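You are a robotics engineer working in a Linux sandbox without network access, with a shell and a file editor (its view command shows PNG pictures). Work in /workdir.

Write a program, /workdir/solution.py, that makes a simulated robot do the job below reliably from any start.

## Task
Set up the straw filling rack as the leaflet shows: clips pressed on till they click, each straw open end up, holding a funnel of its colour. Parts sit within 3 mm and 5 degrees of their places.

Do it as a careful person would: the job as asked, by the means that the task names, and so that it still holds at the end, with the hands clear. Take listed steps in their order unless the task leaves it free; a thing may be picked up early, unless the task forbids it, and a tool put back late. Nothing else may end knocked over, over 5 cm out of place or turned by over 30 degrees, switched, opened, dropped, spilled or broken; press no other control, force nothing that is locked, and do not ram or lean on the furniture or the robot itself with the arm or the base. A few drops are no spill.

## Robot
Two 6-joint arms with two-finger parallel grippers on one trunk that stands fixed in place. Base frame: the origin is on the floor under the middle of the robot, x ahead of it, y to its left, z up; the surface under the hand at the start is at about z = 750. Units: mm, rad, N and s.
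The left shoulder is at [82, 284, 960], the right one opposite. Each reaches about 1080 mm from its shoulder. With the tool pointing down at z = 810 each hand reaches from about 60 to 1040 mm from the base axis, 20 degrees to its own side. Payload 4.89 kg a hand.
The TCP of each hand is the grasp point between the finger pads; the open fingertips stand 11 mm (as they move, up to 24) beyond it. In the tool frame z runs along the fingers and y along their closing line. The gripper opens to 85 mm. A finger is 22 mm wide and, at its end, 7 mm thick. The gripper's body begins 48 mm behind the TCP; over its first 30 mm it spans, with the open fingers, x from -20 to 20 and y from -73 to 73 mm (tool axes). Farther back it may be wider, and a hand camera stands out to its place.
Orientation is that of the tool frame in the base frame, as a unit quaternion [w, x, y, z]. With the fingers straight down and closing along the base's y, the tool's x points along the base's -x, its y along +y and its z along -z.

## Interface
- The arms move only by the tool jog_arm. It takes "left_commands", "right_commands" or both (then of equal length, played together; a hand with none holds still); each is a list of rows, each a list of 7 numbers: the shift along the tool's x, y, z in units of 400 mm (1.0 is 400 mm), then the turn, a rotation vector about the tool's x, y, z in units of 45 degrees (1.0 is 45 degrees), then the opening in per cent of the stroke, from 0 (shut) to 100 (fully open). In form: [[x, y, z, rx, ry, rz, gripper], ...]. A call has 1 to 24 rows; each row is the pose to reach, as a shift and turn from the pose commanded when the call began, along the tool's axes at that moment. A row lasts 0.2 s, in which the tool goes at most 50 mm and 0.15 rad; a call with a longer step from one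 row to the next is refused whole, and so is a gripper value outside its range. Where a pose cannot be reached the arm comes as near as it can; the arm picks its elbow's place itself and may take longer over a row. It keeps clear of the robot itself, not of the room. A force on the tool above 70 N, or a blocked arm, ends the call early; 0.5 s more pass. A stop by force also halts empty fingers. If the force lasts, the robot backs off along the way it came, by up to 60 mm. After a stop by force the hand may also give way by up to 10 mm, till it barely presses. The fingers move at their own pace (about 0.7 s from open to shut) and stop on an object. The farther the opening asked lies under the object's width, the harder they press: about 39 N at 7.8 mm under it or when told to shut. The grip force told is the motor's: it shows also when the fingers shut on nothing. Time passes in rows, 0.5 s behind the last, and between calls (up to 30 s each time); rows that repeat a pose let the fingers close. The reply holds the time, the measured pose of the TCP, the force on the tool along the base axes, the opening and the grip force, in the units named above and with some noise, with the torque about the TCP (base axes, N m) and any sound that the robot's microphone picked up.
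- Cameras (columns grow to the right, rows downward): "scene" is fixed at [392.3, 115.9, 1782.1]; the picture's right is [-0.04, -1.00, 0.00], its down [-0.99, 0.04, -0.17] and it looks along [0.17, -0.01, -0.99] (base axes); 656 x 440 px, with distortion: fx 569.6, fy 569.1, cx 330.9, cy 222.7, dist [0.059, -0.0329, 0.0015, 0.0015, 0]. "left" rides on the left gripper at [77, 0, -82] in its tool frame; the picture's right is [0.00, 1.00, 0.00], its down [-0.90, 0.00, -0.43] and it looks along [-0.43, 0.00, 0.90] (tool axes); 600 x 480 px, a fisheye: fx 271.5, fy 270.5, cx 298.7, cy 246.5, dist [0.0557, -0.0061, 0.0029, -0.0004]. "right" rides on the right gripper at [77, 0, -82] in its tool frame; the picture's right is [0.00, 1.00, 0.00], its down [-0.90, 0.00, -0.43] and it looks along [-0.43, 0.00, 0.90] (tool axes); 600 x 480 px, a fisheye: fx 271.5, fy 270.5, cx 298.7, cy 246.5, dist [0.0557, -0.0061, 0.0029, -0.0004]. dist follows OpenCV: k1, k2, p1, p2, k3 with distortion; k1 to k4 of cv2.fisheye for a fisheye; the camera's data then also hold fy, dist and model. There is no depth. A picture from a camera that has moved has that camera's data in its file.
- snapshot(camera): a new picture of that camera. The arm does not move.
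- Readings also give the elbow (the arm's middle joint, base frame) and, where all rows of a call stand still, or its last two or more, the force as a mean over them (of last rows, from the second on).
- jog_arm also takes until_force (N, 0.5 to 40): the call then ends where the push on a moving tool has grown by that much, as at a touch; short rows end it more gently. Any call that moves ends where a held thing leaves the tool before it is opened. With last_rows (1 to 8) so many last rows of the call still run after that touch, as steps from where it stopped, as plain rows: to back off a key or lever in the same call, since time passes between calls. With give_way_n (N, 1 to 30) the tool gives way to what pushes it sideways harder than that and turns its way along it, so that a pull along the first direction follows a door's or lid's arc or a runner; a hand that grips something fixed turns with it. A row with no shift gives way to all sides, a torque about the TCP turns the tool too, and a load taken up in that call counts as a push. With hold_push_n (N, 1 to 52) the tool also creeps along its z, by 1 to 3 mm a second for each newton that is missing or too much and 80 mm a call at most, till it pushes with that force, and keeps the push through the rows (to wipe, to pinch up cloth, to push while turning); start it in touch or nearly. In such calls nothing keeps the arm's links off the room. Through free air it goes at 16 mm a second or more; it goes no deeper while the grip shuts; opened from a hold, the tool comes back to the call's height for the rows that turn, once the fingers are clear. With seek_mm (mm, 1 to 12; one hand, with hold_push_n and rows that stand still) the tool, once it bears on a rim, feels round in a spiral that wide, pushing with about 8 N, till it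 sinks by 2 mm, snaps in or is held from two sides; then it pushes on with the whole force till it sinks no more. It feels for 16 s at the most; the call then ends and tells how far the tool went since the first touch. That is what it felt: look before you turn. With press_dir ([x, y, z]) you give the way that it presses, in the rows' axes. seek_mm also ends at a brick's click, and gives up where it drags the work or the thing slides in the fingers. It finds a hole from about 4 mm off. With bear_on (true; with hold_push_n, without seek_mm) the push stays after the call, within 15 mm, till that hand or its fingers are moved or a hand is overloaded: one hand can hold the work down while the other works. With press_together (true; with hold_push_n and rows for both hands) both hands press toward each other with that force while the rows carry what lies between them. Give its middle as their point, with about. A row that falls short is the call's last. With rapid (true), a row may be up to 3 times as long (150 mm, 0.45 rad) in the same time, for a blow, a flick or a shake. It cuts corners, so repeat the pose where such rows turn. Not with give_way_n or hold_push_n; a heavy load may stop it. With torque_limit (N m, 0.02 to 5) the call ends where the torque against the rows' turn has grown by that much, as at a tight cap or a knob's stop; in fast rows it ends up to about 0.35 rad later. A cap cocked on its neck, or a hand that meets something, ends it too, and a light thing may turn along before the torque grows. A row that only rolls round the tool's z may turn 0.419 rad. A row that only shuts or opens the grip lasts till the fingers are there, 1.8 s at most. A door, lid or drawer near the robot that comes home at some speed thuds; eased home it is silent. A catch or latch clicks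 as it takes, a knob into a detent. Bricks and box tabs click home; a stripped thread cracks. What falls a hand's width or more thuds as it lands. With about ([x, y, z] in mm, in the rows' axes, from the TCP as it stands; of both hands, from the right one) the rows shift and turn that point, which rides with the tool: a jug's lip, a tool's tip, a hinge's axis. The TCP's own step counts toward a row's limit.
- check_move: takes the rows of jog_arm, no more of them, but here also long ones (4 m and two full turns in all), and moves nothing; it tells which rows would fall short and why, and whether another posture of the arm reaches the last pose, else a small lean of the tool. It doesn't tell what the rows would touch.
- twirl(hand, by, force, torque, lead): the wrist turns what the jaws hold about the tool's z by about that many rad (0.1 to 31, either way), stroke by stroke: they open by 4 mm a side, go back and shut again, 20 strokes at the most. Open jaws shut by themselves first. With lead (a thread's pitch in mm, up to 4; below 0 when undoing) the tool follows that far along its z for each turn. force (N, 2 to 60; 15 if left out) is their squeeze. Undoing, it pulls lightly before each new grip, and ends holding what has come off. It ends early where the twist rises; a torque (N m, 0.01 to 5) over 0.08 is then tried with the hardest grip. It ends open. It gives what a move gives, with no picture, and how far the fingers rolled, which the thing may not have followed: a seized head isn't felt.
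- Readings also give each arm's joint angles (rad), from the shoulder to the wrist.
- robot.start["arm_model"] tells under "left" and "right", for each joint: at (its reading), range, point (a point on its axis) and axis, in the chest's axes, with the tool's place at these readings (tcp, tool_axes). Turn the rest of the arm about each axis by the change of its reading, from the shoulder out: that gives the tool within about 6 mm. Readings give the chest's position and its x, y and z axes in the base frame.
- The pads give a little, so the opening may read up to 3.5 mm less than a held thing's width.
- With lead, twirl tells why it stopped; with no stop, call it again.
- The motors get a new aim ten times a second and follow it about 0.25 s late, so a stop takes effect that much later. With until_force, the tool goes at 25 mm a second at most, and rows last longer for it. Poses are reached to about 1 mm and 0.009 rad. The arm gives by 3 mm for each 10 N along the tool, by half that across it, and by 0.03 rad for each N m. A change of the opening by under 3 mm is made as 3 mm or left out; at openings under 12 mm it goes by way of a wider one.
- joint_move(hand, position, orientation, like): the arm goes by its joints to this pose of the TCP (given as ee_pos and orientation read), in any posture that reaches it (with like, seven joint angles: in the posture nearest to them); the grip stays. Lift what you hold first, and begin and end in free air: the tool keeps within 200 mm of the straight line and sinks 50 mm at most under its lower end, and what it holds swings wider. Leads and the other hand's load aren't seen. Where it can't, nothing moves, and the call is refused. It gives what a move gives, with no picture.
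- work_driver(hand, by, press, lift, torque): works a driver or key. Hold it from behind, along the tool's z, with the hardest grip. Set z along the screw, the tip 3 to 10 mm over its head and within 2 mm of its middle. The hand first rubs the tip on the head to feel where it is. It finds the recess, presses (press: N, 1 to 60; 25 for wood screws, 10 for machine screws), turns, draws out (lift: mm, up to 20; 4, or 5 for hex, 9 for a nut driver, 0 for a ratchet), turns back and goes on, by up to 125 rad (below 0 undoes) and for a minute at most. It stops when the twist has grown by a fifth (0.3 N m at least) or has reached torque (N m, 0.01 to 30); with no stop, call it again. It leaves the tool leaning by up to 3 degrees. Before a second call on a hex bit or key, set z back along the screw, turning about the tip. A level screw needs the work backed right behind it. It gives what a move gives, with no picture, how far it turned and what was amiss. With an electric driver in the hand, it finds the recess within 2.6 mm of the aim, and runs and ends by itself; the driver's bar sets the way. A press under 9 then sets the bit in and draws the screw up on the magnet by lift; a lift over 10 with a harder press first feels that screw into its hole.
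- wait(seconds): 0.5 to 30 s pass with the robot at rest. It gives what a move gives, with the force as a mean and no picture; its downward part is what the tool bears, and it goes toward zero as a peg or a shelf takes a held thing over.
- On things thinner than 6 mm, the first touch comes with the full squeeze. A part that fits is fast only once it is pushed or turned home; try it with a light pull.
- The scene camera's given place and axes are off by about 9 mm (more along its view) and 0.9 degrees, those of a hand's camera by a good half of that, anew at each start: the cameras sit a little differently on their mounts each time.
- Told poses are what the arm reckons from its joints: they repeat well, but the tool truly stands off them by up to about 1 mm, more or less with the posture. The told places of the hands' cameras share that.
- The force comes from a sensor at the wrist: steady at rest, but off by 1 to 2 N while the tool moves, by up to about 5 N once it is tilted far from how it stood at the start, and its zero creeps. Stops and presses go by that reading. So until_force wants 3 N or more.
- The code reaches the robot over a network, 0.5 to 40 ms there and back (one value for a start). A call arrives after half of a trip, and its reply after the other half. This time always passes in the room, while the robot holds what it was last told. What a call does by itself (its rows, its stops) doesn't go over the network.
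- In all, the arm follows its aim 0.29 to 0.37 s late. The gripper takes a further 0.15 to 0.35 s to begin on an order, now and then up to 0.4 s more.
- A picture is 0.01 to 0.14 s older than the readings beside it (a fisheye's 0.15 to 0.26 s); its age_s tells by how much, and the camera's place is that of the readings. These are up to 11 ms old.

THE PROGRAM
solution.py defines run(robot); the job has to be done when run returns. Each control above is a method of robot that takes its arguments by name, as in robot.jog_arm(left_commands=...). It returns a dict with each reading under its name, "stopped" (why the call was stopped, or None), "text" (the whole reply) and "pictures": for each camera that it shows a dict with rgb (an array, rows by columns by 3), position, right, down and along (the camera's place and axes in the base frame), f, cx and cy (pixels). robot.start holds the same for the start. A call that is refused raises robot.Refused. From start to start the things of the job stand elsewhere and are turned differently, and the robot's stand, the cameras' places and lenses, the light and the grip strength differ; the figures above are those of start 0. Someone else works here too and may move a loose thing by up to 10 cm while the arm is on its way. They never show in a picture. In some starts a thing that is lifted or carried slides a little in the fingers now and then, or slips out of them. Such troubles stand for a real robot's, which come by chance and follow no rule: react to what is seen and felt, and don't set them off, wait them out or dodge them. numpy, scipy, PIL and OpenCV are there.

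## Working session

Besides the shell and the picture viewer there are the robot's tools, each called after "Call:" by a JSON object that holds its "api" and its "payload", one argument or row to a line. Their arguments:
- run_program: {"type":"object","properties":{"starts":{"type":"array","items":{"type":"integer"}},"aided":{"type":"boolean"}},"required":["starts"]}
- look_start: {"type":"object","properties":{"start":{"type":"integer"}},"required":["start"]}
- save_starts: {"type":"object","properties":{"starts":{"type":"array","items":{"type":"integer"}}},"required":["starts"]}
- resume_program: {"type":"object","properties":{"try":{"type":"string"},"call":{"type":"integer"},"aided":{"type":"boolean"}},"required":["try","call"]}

Start 0 reads:
time: 0.0
left_ee_pos: [627.4, 375.9, 1046.4]
left_orientation: [0.0, 0.0, 1.0, 0.0]
left_ft_force: [0.0, 0.0, 0.0]
left_torque: [0.0, 0.0, 0.0]
left_grip_width: 85.2
left_gripper_force: 0.0
left_joint angles: [-0.161, 0.169, 0.0, 1.634, 1.805, 1.571, -0.161]
left_elbow: [132.1, 425.2, 1379.0]
right_ee_pos: [597.8, -224.8, 1068.7]
right_orientation: [0.0, 0.001, 1.0, 0.001]
right_ft_force: [0.0, 0.0, 0.0]
right_torque: [0.0, 0.0, 0.0]
right_grip_width: 85.2
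right_gripper_force: 0.1
right_joint angles: [0.112, 0.166, 0.0, 1.581, 1.747, 1.571, 0.113]
right_elbow: [128.9, -405.1, 1378.9]
chest position: [0.1, -0.1, 959.9]
chest axes: [[1.0, -0.0002, 0.0], [0.0002, 1.0, 0.0], [0.0, 0.0, 1.0]]
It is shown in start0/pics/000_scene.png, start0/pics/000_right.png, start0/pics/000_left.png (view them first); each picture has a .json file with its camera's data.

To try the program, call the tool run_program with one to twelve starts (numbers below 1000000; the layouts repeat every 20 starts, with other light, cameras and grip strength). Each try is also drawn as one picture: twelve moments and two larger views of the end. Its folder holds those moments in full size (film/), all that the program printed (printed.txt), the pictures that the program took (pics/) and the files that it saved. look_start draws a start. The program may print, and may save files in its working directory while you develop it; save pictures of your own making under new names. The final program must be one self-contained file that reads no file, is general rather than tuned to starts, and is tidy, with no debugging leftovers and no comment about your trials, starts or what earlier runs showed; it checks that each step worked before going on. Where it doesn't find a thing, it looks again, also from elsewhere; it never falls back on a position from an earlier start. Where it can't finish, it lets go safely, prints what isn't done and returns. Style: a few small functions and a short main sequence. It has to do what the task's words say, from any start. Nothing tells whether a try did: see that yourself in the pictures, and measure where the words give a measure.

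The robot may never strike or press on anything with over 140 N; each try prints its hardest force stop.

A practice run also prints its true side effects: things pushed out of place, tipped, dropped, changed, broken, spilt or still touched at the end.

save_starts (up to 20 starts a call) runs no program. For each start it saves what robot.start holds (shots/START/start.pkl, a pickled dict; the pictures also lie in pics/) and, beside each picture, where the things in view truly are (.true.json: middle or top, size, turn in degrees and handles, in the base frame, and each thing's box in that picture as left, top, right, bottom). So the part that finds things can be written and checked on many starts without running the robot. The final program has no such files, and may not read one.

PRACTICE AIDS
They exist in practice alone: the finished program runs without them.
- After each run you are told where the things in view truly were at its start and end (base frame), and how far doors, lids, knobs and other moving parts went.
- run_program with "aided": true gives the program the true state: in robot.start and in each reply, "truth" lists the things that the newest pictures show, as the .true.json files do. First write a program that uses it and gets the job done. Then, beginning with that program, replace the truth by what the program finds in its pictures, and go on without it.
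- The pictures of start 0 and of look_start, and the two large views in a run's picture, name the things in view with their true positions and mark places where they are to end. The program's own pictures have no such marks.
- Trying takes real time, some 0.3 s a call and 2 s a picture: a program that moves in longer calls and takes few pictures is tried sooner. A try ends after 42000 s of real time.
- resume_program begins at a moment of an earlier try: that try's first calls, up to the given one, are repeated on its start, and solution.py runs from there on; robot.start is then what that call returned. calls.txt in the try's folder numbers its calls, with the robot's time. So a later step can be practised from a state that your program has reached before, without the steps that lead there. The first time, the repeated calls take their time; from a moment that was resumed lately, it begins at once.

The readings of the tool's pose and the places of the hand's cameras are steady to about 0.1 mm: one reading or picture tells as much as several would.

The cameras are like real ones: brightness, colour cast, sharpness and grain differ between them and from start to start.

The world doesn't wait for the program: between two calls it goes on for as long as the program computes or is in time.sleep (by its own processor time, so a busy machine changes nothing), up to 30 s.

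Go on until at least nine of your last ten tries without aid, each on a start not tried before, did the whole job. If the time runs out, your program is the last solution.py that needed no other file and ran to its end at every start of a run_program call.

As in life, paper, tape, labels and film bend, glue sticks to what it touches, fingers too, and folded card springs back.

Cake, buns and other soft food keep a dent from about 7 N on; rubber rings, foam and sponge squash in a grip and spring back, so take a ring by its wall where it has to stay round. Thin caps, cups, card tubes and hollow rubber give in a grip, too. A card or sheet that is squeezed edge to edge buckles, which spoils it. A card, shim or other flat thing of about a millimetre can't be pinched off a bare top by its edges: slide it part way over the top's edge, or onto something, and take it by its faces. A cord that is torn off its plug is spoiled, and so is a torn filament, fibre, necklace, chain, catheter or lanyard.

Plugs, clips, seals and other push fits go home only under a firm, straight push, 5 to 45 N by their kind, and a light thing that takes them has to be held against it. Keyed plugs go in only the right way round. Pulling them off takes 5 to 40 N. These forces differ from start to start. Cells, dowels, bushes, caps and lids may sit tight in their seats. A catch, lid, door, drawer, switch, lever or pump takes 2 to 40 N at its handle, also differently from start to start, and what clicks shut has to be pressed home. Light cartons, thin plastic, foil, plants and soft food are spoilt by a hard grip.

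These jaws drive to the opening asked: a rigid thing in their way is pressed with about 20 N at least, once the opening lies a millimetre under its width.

```bash
cd /workdir; ls -laR . | head -50; cat start0/pics/*.json; nproc; python3 -c "import cv2, scipy, numpy; print(cv2.__version__, scipy.__version__, numpy.__version__)"
```

```text
.:
total 16
drwxr-xr-x  4 agent agent 4096 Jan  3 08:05 .
drwxr-xr-x 22 root  root  4096 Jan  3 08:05 ..
drwxr-xr-x  2 agent agent 4096 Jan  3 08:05 pics
drwxr-xr-x  3 agent agent 4096 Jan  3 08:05 start0

./pics:
total 8
drwxr-xr-x 2 agent agent 4096 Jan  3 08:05 .
drwxr-xr-x 4 agent agent 4096 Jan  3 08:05 ..

./start0:
total 12
drwxr-xr-x 3 agent agent 4096 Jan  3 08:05 .
drwxr-xr-x 4 agent agent 4096 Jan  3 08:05 ..
drwxr-xr-x 2 agent agent 4096 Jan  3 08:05 pics

./start0/pics:
total 1128
drwxr-xr-x 2 agent agent   4096 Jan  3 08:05 .
drwxr-xr-x 3 agent agent   4096 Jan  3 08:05 ..
-rw-r--r-- 1 agent agent    269 Jan  1  1970 000_left.json
-rw-r--r-- 1 agent agent 364908 Jan  1  1970 000_left.png
-rw-r--r-- 1 agent agent    271 Jan  1  1970 000_right.json
-rw-r--r-- 1 agent agent 372556 Jan  1  1970 000_right.png
-rw-r--r-- 1 agent agent    274 Jan  1  1970 000_scene.json
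-rw-r--r-- 1 agent agent 393050 Jan  1  1970 000_scene.png
{"position": [550.8, 375.1, 1127.9], "right": [0.001, 1.0, 0.0006], "down": [0.9031, -0.0012, 0.4293], "along": [0.4293, 0.0002, -0.9031], "f": 271.5, "cx": 298.7, "cy": 246.5, "fy": 270.5, "dist": [0.0557, -0.0061, 0.0029, -0.0004], "model": "fisheye", "age_s": 0.171}{"position": [521.6, -224.3, 1151.1], "right": [0.0029, 1.0, 0.0016], "down": [0.9026, -0.0033, 0.4304], "along": [0.4304, 0.0002, -0.9026], "f": 271.5, "cx": 298.7, "cy": 246.5, "fy": 270.5, "dist": [0.0557, -0.0061, 0.0029, -0.0004], "model": "fisheye", "age_s": 0.172}{"position": [392.3, 115.9, 1782.1], "right": [-0.0411, -0.9992, 0.0], "down": [-0.9851, 0.0405, -0.1673], "along": [0.1672, -0.0069, -0.9859], "f": 569.6, "cx": 330.9, "cy": 222.7, "fy": 569.1, "dist": [0.059, -0.0329, 0.0015, 0.0015, 0], "model": "radial", "age_s": 0.084}2
4.12.0 1.16.1 2.3.5
```

View /workdir/start0/pics/000_scene.png

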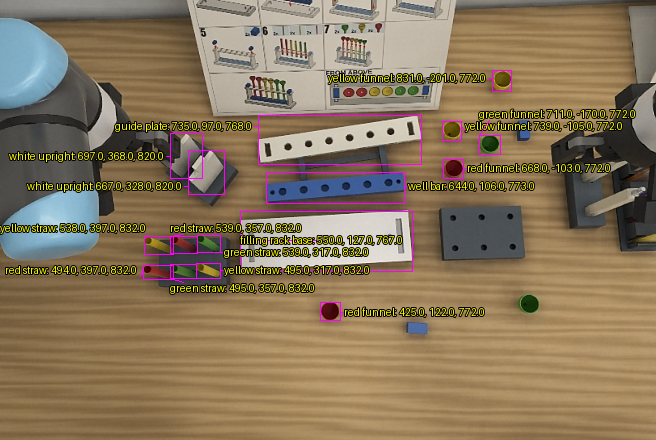

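View /workdir/start0/pics/000_right.png

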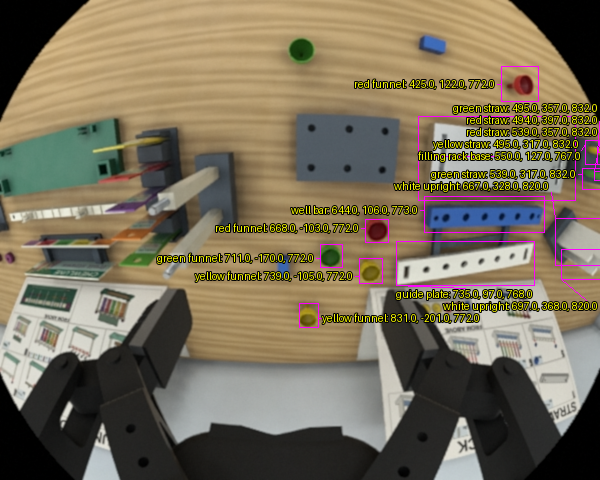

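View /workdir/start0/pics/000_left.png

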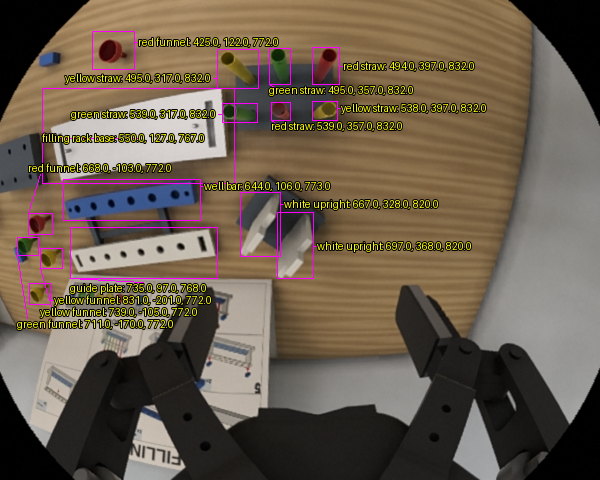

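Call:
{"api": "save_starts", "payload": {
  "starts": [0,1,2,3,4,5,6,7,8,9,10,11,12,13,14,15,16,17,18,19]
}}

```text
shots/0: start.pkl, pics/000_scene.true.json, pics/000_right.true.json, pics/000_left.true.json
shots/1: start.pkl, pics/000_scene.true.json, pics/000_right.true.json, pics/000_left.true.json
shots/2: start.pkl, pics/000_scene.true.json, pics/000_right.true.json, pics/000_left.true.json
shots/3: start.pkl, pics/000_scene.true.json, pics/000_right.true.json, pics/000_left.true.json
shots/4: start.pkl, pics/000_scene.true.json, pics/000_right.true.json, pics/000_left.true.json
shots/5: start.pkl, pics/000_scene.true.json, pics/000_right.true.json, pics/000_left.true.json
shots/6: start.pkl, pics/000_scene.true.json, pics/000_right.true.json, pics/000_left.true.json
shots/7: start.pkl, pics/000_scene.true.json, pics/000_right.true.json, pics/000_left.true.json
shots/8: start.pkl, pics/000_scene.true.json, pics/000_right.true.json, pics/000_left.true.json
shots/9: start.pkl, pics/000_scene.true.json, pics/000_right.true.json, pics/000_left.true.json
shots/10: start.pkl, pics/000_scene.true.json, pics/000_right.true.json, pics/000_left.true.json
shots/11: start.pkl, pics/000_scene.true.json, pics/000_right.true.json, pics/000_left.true.json
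shots/12: start.pkl, pics/000_scene.true.json, pics/000_right.true.json, pics/000_left.true.json
shots/13: start.pkl, pics/000_scene.true.json, pics/000_right.true.json, pics/000_left.true.json
shots/14: start.pkl, pics/000_scene.true.json, pics/000_right.true.json, pics/000_left.true.json
shots/15: start.pkl, pics/000_scene.true.json, pics/000_right.true.json, pics/000_left.true.json
shots/16: start.pkl, pics/000_scene.true.json, pics/000_right.true.json, pics/000_left.true.json
shots/17: start.pkl, pics/000_scene.true.json, pics/000_right.true.json, pics/000_left.true.json
shots/18: start.pkl, pics/000_scene.true.json, pics/000_right.true.json, pics/000_left.true.json
shots/19: start.pkl, pics/000_scene.true.json, pics/000_right.true.json, pics/000_left.true.json
```

```bash
cd /workdir; ls -R shots/0; for c in scene right left; do python3 -c "
import json
d=json.load(open('shots/0/pics/000_$c.true.json'))
print(type(d))
for x in (d if isinstance(d,list) else d.items()): print(x)
"; done; python3 -c "
import pickle
d=pickle.load(open('shots/0/start.pkl','rb'))
for k,v in d.items():
    if k=='pictures':
        for c,p in v.items(): print(c,{a:(b if a!='rgb' else b.shape) for a,b in p.items()})
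    else: print(k,':',v)
"
```

```text
shots/0:
pics
start.pkl

shots/0/pics:
000_left.json
000_left.png
000_left.true.json
000_right.json
000_right.png
000_right.true.json
000_scene.json
000_scene.png
000_scene.true.json
<class 'dict'>
('time_s', 0.0)
('things', [{'name': 'filling rack base', 'centre': [550.0, 127.0, 767.0], 'size': [300.0, 90.0, 34.0], 'yaw': -88.0, 'tilt': 0, 'foot_top_z': [750.0, 784.0], 'box': [240, 211, 412, 271]}, {'name': 'well bar', 'centre': [644.0, 106.0, 773.0], 'size': [244.0, 32.0, 18.0], 'yaw': -87.0, 'tilt': 0, 'foot_top_z': [764.0, 782.0], 'box': [266, 172, 404, 203]}, {'name': 'guide plate', 'centre': [735.0, 97.0, 768.0], 'size': [296.0, 44.0, 8.0], 'yaw': -83.0, 'tilt': 0, 'foot_top_z': [764.0, 772.0], 'box': [258, 115, 421, 164]}, {'name': 'white upright', 'centre': [697.0, 368.0, 820.0], 'size': [8.0, 60.0, 126.0], 'yaw': -127.0, 'tilt': 0, 'foot_top_z': [757.0, 883.0], 'box': [170, 133, 202, 178]}, {'name': 'white upright', 'centre': [667.0, 328.0, 820.0], 'size': [8.0, 60.0, 126.0], 'yaw': -127.0, 'tilt': 0, 'foot_top_z': [757.0, 883.0], 'box': [188, 150, 224, 194]}, {'name': 'red straw', 'centre': [539.0, 357.0, 832.0], 'size': [12.0, 12.0, 150.0], 'yaw': -90.0, 'tilt': 0, 'foot_top_z': [757.0, 907.0], 'box': [170, 236, 197, 253]}, {'name': 'red funnel', 'centre': [425.0, 122.0, 772.0], 'size': [33.0, 33.0, 44.0], 'yaw': -91.0, 'tilt': 0, 'foot_top_z': [750.0, 794.0], 'box': [320, 302, 340, 320]}, {'name': 'red straw', 'centre': [494.0, 397.0, 832.0], 'size': [12.0, 12.0, 150.0], 'yaw': -90.0, 'tilt': 0, 'foot_top_z': [757.0, 907.0], 'box': [143, 265, 173, 279]}, {'name': 'red funnel', 'centre': [668.0, -103.0, 772.0], 'size': [33.0, 33.0, 44.0], 'yaw': -171.0, 'tilt': 0, 'foot_top_z': [750.0, 794.0], 'box': [443, 159, 463, 178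]}, {'name': 'yellow straw', 'centre': [495.0, 317.0, 832.0], 'size': [12.0, 12.0, 150.0], 'yaw': -90.0, 'tilt': 0, 'foot_top_z': [757.0, 907.0], 'box': [196, 263, 220, 278]}, {'name': 'yellow funnel', 'centre': [831.0, -201.0, 772.0], 'size': [33.0, 33.0, 44.0], 'yaw': -17.0, 'tilt': 0, 'foot_top_z': [750.0, 794.0], 'box': [492, 70, 511, 91]}, {'name': 'yellow straw', 'centre': [538.0, 397.0, 832.0], 'size': [12.0, 12.0, 150.0], 'yaw': -90.0, 'tilt': 0, 'foot_top_z': [757.0, 907.0], 'box': [144, 236, 173, 254]}, {'name': 'yellow funnel', 'centre': [739.0, -105.0, 772.0], 'size': [33.0, 33.0, 44.0], 'yaw': -55.0, 'tilt': 0, 'foot_top_z': [750.0, 794.0], 'box': [442, 121, 461, 140]}, {'name': 'green straw', 'centre': [495.0, 357.0, 832.0], 'size': [12.0, 12.0, 150.0], 'yaw': -90.0, 'tilt': 0, 'foot_top_z': [757.0, 907.0], 'box': [170, 264, 196, 278]}, {'name': 'green funnel', 'centre': [711.0, -170.0, 772.0], 'size': [33.0, 33.0, 44.0], 'yaw': 50.0, 'tilt': 0, 'foot_top_z': [750.0, 794.0], 'box': [479, 135, 500, 154]}, {'name': 'green straw', 'centre': [539.0, 317.0, 832.0], 'size': [12.0, 12.0, 150.0], 'yaw': -90.0, 'tilt': 0, 'foot_top_z': [757.0, 907.0], 'box': [197, 235, 220, 252]}])
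<class 'dict'>
('time_s', 0.0)
('things', [{'name': 'filling rack base', 'centre': [550.0, 127.0, 767.0], 'size': [300.0, 90.0, 34.0], 'yaw': -88.0, 'tilt': 0, 'foot_top_z': [750.0, 784.0], 'box': [418, 116, 575, 200]}, {'name': 'well bar', 'centre': [644.0, 106.0, 773.0], 'size': [244.0, 32.0, 18.0], 'yaw': -87.0, 'tilt': 0, 'foot_top_z': [764.0, 782.0], 'box': [424, 196, 544, 232]}, {'name': 'guide plate', 'centre': [735.0, 97.0, 768.0], 'size': [296.0, 44.0, 8.0], 'yaw': -83.0, 'tilt': 0, 'foot_top_z': [764.0, 772.0], 'box': [396, 241, 534, 285]}, {'name': 'white upright', 'centre': [697.0, 368.0, 820.0], 'size': [8.0, 60.0, 126.0], 'yaw': -127.0, 'tilt': 0, 'foot_top_z': [757.0, 883.0], 'box': [561, 249, 612, 279]}, {'name': 'white upright', 'centre': [667.0, 328.0, 820.0], 'size': [8.0, 60.0, 126.0], 'yaw': -127.0, 'tilt': 0, 'foot_top_z': [757.0, 883.0], 'box': [555, 218, 608, 265]}, {'name': 'red straw', 'centre': [539.0, 357.0, 832.0], 'size': [12.0, 12.0, 150.0], 'yaw': -90.0, 'tilt': 0, 'foot_top_z': [757.0, 907.0], 'box': [594, 171, 620, 180]}, {'name': 'red funnel', 'centre': [425.0, 122.0, 772.0], 'size': [33.0, 33.0, 44.0], 'yaw': -91.0, 'tilt': 0, 'foot_top_z': [750.0, 794.0], 'box': [501, 66, 538, 101]}, {'name': 'red straw', 'centre': [494.0, 397.0, 832.0], 'size': [12.0, 12.0, 150.0], 'yaw': -90.0, 'tilt': 0, 'foot_top_z': [757.0, 907.0], 'box': [607, 157, 621, 164]}, {'name': 'red funnel', 'centre': [668.0, -103.0, 772.0], 'size': [33.0, 33.0, 44.0], 'yaw': -171.0, 'tilt': 0, 'foot_top_z': [750.0, 794.0], 'box': [365, 219, 388, 242]}, {'name': 'yellow straw', 'centre': [495.0, 317.0, 832.0], 'size': [12.0, 12.0, 150.0], 'yaw': -90.0, 'tilt': 0, 'foot_top_z': [757.0, 907.0], 'box': [585, 140, 621, 164]}, {'name': 'yellow funnel', 'centre': [831.0, -201.0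, 772.0], 'size': [33.0, 33.0, 44.0], 'yaw': -17.0, 'tilt': 0, 'foot_top_z': [750.0, 794.0], 'box': [299, 303, 318, 327]}, {'name': 'yellow straw', 'centre': [538.0, 397.0, 832.0], 'size': [12.0, 12.0, 150.0], 'yaw': -90.0, 'tilt': 0, 'foot_top_z': [757.0, 907.0]}, {'name': 'yellow funnel', 'centre': [739.0, -105.0, 772.0], 'size': [33.0, 33.0, 44.0], 'yaw': -55.0, 'tilt': 0, 'foot_top_z': [750.0, 794.0], 'box': [359, 258, 382, 283]}, {'name': 'green straw', 'centre': [495.0, 357.0, 832.0], 'size': [12.0, 12.0, 150.0], 'yaw': -90.0, 'tilt': 0, 'foot_top_z': [757.0, 907.0], 'box': [597, 152, 621, 164]}, {'name': 'green funnel', 'centre': [711.0, -170.0, 772.0], 'size': [33.0, 33.0, 44.0], 'yaw': 50.0, 'tilt': 0, 'foot_top_z': [750.0, 794.0], 'box': [320, 244, 342, 267]}, {'name': 'green straw', 'centre': [539.0, 317.0, 832.0], 'size': [12.0, 12.0, 150.0], 'yaw': -90.0, 'tilt': 0, 'foot_top_z': [757.0, 907.0], 'box': [582, 168, 624, 189]}])
<class 'dict'>
('time_s', 0.0)
('things', [{'name': 'filling rack base', 'centre': [550.0, 127.0, 767.0], 'size': [300.0, 90.0, 34.0], 'yaw': -88.0, 'tilt': 0, 'foot_top_z': [750.0, 784.0], 'box': [42, 88, 234, 183]}, {'name': 'well bar', 'centre': [644.0, 106.0, 773.0], 'size': [244.0, 32.0, 18.0], 'yaw': -87.0, 'tilt': 0, 'foot_top_z': [764.0, 782.0], 'box': [63, 179, 200, 220]}, {'name': 'guide plate', 'centre': [735.0, 97.0, 768.0], 'size': [296.0, 44.0, 8.0], 'yaw': -83.0, 'tilt': 0, 'foot_top_z': [764.0, 772.0], 'box': [70, 227, 217, 278]}, {'name': 'white upright', 'centre': [697.0, 368.0, 820.0], 'size': [8.0, 60.0, 126.0], 'yaw': -127.0, 'tilt': 0, 'foot_top_z': [757.0, 883.0], 'box': [277, 212, 313, 278]}, {'name': 'white upright', 'centre': [667.0, 328.0, 820.0], 'size': [8.0, 60.0, 126.0], 'yaw': -127.0, 'tilt': 0, 'foot_top_z':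 [757.0, 883.0], 'box': [240, 192, 280, 256]}, {'name': 'red straw', 'centre': [539.0, 357.0, 832.0], 'size': [12.0, 12.0, 150.0], 'yaw': -90.0, 'tilt': 0, 'foot_top_z': [757.0, 907.0], 'box': [271, 102, 290, 120]}, {'name': 'red funnel', 'centre': [425.0, 122.0, 772.0], 'size': [33.0, 33.0, 44.0], 'yaw': -91.0, 'tilt': 0, 'foot_top_z': [750.0, 794.0], 'box': [92, 31, 134, 69]}, {'name': 'red straw', 'centre': [494.0, 397.0, 832.0], 'size': [12.0, 12.0, 150.0], 'yaw': -90.0, 'tilt': 0, 'foot_top_z': [757.0, 907.0], 'box': [312, 47, 339, 84]}, {'name': 'red funnel', 'centre': [668.0, -103.0, 772.0], 'size': [33.0, 33.0, 44.0], 'yaw': -171.0, 'tilt': 0, 'foot_top_z': [750.0, 794.0], 'box': [28, 213, 52, 234]}, {'name': 'yellow straw', 'centre': [495.0, 317.0, 832.0], 'size': [12.0, 12.0, 150.0], 'yaw': -90.0, 'tilt': 0, 'foot_top_z': [757.0, 907.0], 'box': [217, 49, 258, 88]}, {'name': 'yellow funnel', 'centre': [831.0, -201.0, 772.0], 'size': [33.0, 33.0, 44.0], 'yaw': -17.0, 'tilt': 0, 'foot_top_z': [750.0, 794.0], 'box': [29, 283, 50, 304]}, {'name': 'yellow straw', 'centre': [538.0, 397.0, 832.0], 'size': [12.0, 12.0, 150.0], 'yaw': -90.0, 'tilt': 0, 'foot_top_z': [757.0, 907.0], 'box': [312, 101, 337, 120]}, {'name': 'yellow funnel', 'centre': [739.0, -105.0, 772.0], 'size': [33.0, 33.0, 44.0], 'yaw': -55.0, 'tilt': 0, 'foot_top_z': [750.0, 794.0], 'box': [40, 248, 62, 268]}, {'name': 'green straw', 'centre': [495.0, 357.0, 832.0], 'size': [12.0, 12.0, 150.0], 'yaw': -90.0, 'tilt': 0, 'foot_top_z': [757.0, 907.0], 'box': [269, 48, 290, 84]}, {'name': 'green funnel', 'centre': [711.0, -170.0, 772.0], 'size': [33.0, 33.0, 44.0], 'yaw': 50.0, 'tilt': 0, 'foot_top_z': [750.0, 794.0], 'box': [17, 237, 38, 255]}, {'name': 'green straw', 'centre': [539.0, 317.0, 832.0], 'size':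 [12.0, 12.0, 150.0], 'yaw': -90.0, 'tilt': 0, 'foot_top_z': [757.0, 907.0], 'box': [222, 103, 257, 122]}])
stopped : None
text : time: 0.0
left_ee_pos: [627.4, 375.9, 1046.4]
left_orientation: [0.0, 0.0, 1.0, 0.0]
left_ft_force: [0.0, 0.0, 0.0]
left_torque: [0.0, 0.0, 0.0]
left_grip_width: 85.2
left_gripper_force: 0.0
left_joint angles: [-0.161, 0.169, 0.0, 1.634, 1.805, 1.571, -0.161]
left_elbow: [132.1, 425.2, 1379.0]
right_ee_pos: [597.8, -224.8, 1068.7]
right_orientation: [0.0, 0.001, 1.0, 0.001]
right_ft_force: [0.0, 0.0, 0.0]
right_torque: [0.0, 0.0, 0.0]
right_grip_width: 85.2
right_gripper_force: 0.1
right_joint angles: [0.112, 0.166, 0.0, 1.581, 1.747, 1.571, 0.113]
right_elbow: [128.9, -405.1, 1378.9]
chest position: [0.1, -0.1, 959.9]
chest axes: [[1.0, -0.0002, 0.0], [0.0002, 1.0, 0.0], [0.0, 0.0, 1.0]]
time : 0.0
left_ee_pos : [627.4, 375.9, 1046.4]
left_orientation : [0.0, 0.0, 1.0, 0.0]
left_ft_force : [0.0, 0.0, 0.0]
left_torque : [0.0, 0.0, 0.0]
left_grip_width : 85.2
left_gripper_force : 0.0
left_joint angles : [-0.161, 0.169, 0.0, 1.634, 1.805, 1.571, -0.161]
left_elbow : [132.1, 425.2, 1379.0]
right_ee_pos : [597.8, -224.8, 1068.7]
right_orientation : [0.0, 0.001, 1.0, 0.001]
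right_ft_force : [0.0, 0.0, 0.0]
right_torque : [0.0, 0.0, 0.0]
right_grip_width : 85.2
right_gripper_force : 0.1
right_joint angles : [0.112, 0.166, 0.0, 1.581, 1.747, 1.571, 0.113]
right_elbow : [128.9, -405.1, 1378.9]
chest position : [0.1, -0.1, 959.9]
chest axes : [[1.0, -0.0002, 0.0], [0.0002, 1.0, 0.0], [0.0, 0.0, 1.0]]
scene {'position': array([ 392.3,  115.9, 1782.1]), 'right': array([-0.0411, -0.9992,  0.    ]), 'down': array([-0.9851,  0.0405, -0.1673]), 'along': array([ 0.1672, -0.0069, -0.9859]), 'f': 569.6, 'cx': 330.9, 'cy': 222.7, 'fy': 569.1, 'dist': array([ 0.059 , -0.0329,  0.0015,  0.0015,  0.    ]), 'model': 'radial', 'age_s': 0.084, 'rgb': (440, 656, 3)}
right {'position': array([ 521.6, -224.3, 1151.1]), 'right': array([0.0029, 1.    , 0.0016]), 'down': array([ 0.9026, -0.0033,  0.4304]), 'along': array([ 4.304e-01,  2.000e-04, -9.026e-01]), 'f': 271.5, 'cx': 298.7, 'cy': 246.5, 'fy': 270.5, 'dist': array([ 0.0557, -0.0061,  0.0029, -0.0004]), 'model': 'fisheye', 'age_s': 0.172, 'rgb': (480, 600, 3)}
left {'position': array([ 550.8,  375.1, 1127.9]), 'right': array([1.e-03, 1.e+00, 6.e-04]), 'down': array([ 0.9031, -0.0012,  0.4293]), 'along': array([ 4.293e-01,  2.000e-04, -9.031e-01]), 'f': 271.5, 'cx': 298.7, 'cy': 246.5, 'fy': 270.5, 'dist': array([ 0.0557, -0.0061,  0.0029, -0.0004]), 'model': 'fisheye', 'age_s': 0.171, 'rgb': (480, 600, 3)}
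arm_model : {'left': {'at': [-0.1604, 0.16982, 0.0, 1.63433, 1.80397, 1.57045, -0.16057], 'range': [[-2.96706, 2.96706], [-1.65806, 1.95477], [0.0, 0.0], [0.03491, 2.86234], [-1.15192, 4.76475], [-2.96706, 2.96706], [-3.05433, 3.05433]], 'point': [[60.0, 420.0, 0.0], [82.0, 283.8, 0.0], [82.0, 283.8, 0.0], [132.0, 424.6, 418.9], [508.5, 485.5, 328.3], [528.8, 360.1, 328.3], [627.5, 376.1, 228.3]], 'axis': [[0.0, 0.0, -1.0], [-0.1597, 0.9872, 0.0], [0.0, 0.0, 0.0], [-0.1597, 0.9872, 0.0], [0.1597, -0.9872, 0.0], [0.9872, 0.1597, -0.0001], [0.0001, 0.0004, 1.0]], 'slides': [False, False, False, False, False, False, False], 'tcp': [627.5, 376.0, 86.2], 'tool_axes': [[-1.0, 0.0001, 0.0001], [0.0001, 1.0, -0.0004], [-0.0001, -0.0004, -1.0]]}, 'right': {'at': [0.11205, 0.16563, 0.0, 1.58092, 1.7476, 1.56992, 0.1138], 'range': [[-2.96706, 2.96706], [-1.65806, 1.95477], [0.0, 0.0], [0.03491, 2.86234], [-1.15192, 4.76475], [-2.96706, 2.96706], [-3.05433, 3.05433]], 'point': [[60.0, -420.0, 0.0], [44.6, -282.9, 0.0], [44.6, -282.9, 0.0], [128.9, -405.2, 419.2], [512.4, -362.1, 350.6], [498.2, -235.9, 350.6], [597.7, -224.6, 250.7]], 'axis': [[0.0, 0.0, 1.0], [-0.1118, 0.9937, 0.0], [0.0, 0.0, 0.0], [-0.1118, 0.9937, 0.0], [0.1118, -0.9937, 0.0], [-0.9937, -0.1118, -0.0009], [0.0008, 0.001, -1.0]], 'slides': [False, False, False, False, False, False, False], 'tcp': [597.8, -224.5, 108.6], 'tool_axes': [[-1.0, 0.0019, -0.0008], [0.0019, 1.0, 0.001], [0.0008, 0.001, -1.0]]}}
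```

```bash
cd /workdir; mkdir -p v; python3 -c "
import cv2, numpy as np
im=cv2.imread('shots/0/pics/000_scene.png')
cv2.imwrite('v/a.png',cv2.resize(im,None,fx=2.5,fy=2.5,interpolation=cv2.INTER_CUBIC))
for k in range(0,20,6):
    ims=[cv2.imread(f'shots/{i}/pics/000_scene.png') for i in range(k,min(20,k+6))]
    ims=[cv2.resize(i,(656,440)) for i in ims]
    while len(ims)<6: ims.append(ims[0]*0)
    cv2.imwrite(f'v/m{k}.png',np.vstack([np.hstack(ims[j:j+2]) for j in (0,2,4)]))
print([cv2.imread(f'shots/{i}/pics/000_scene.png').shape for i in range(20)])
"
```

```text
[(440, 656, 3), (440, 656, 3), (440, 656, 3), (440, 656, 3), (440, 656, 3), (440, 656, 3), (440, 656, 3), (440, 656, 3), (440, 656, 3), (440, 656, 3), (440, 656, 3), (440, 656, 3), (440, 656, 3), (440, 656, 3), (440, 656, 3), (440, 656, 3), (440, 656, 3), (440, 656, 3), (440, 656, 3), (440, 656, 3)]
```

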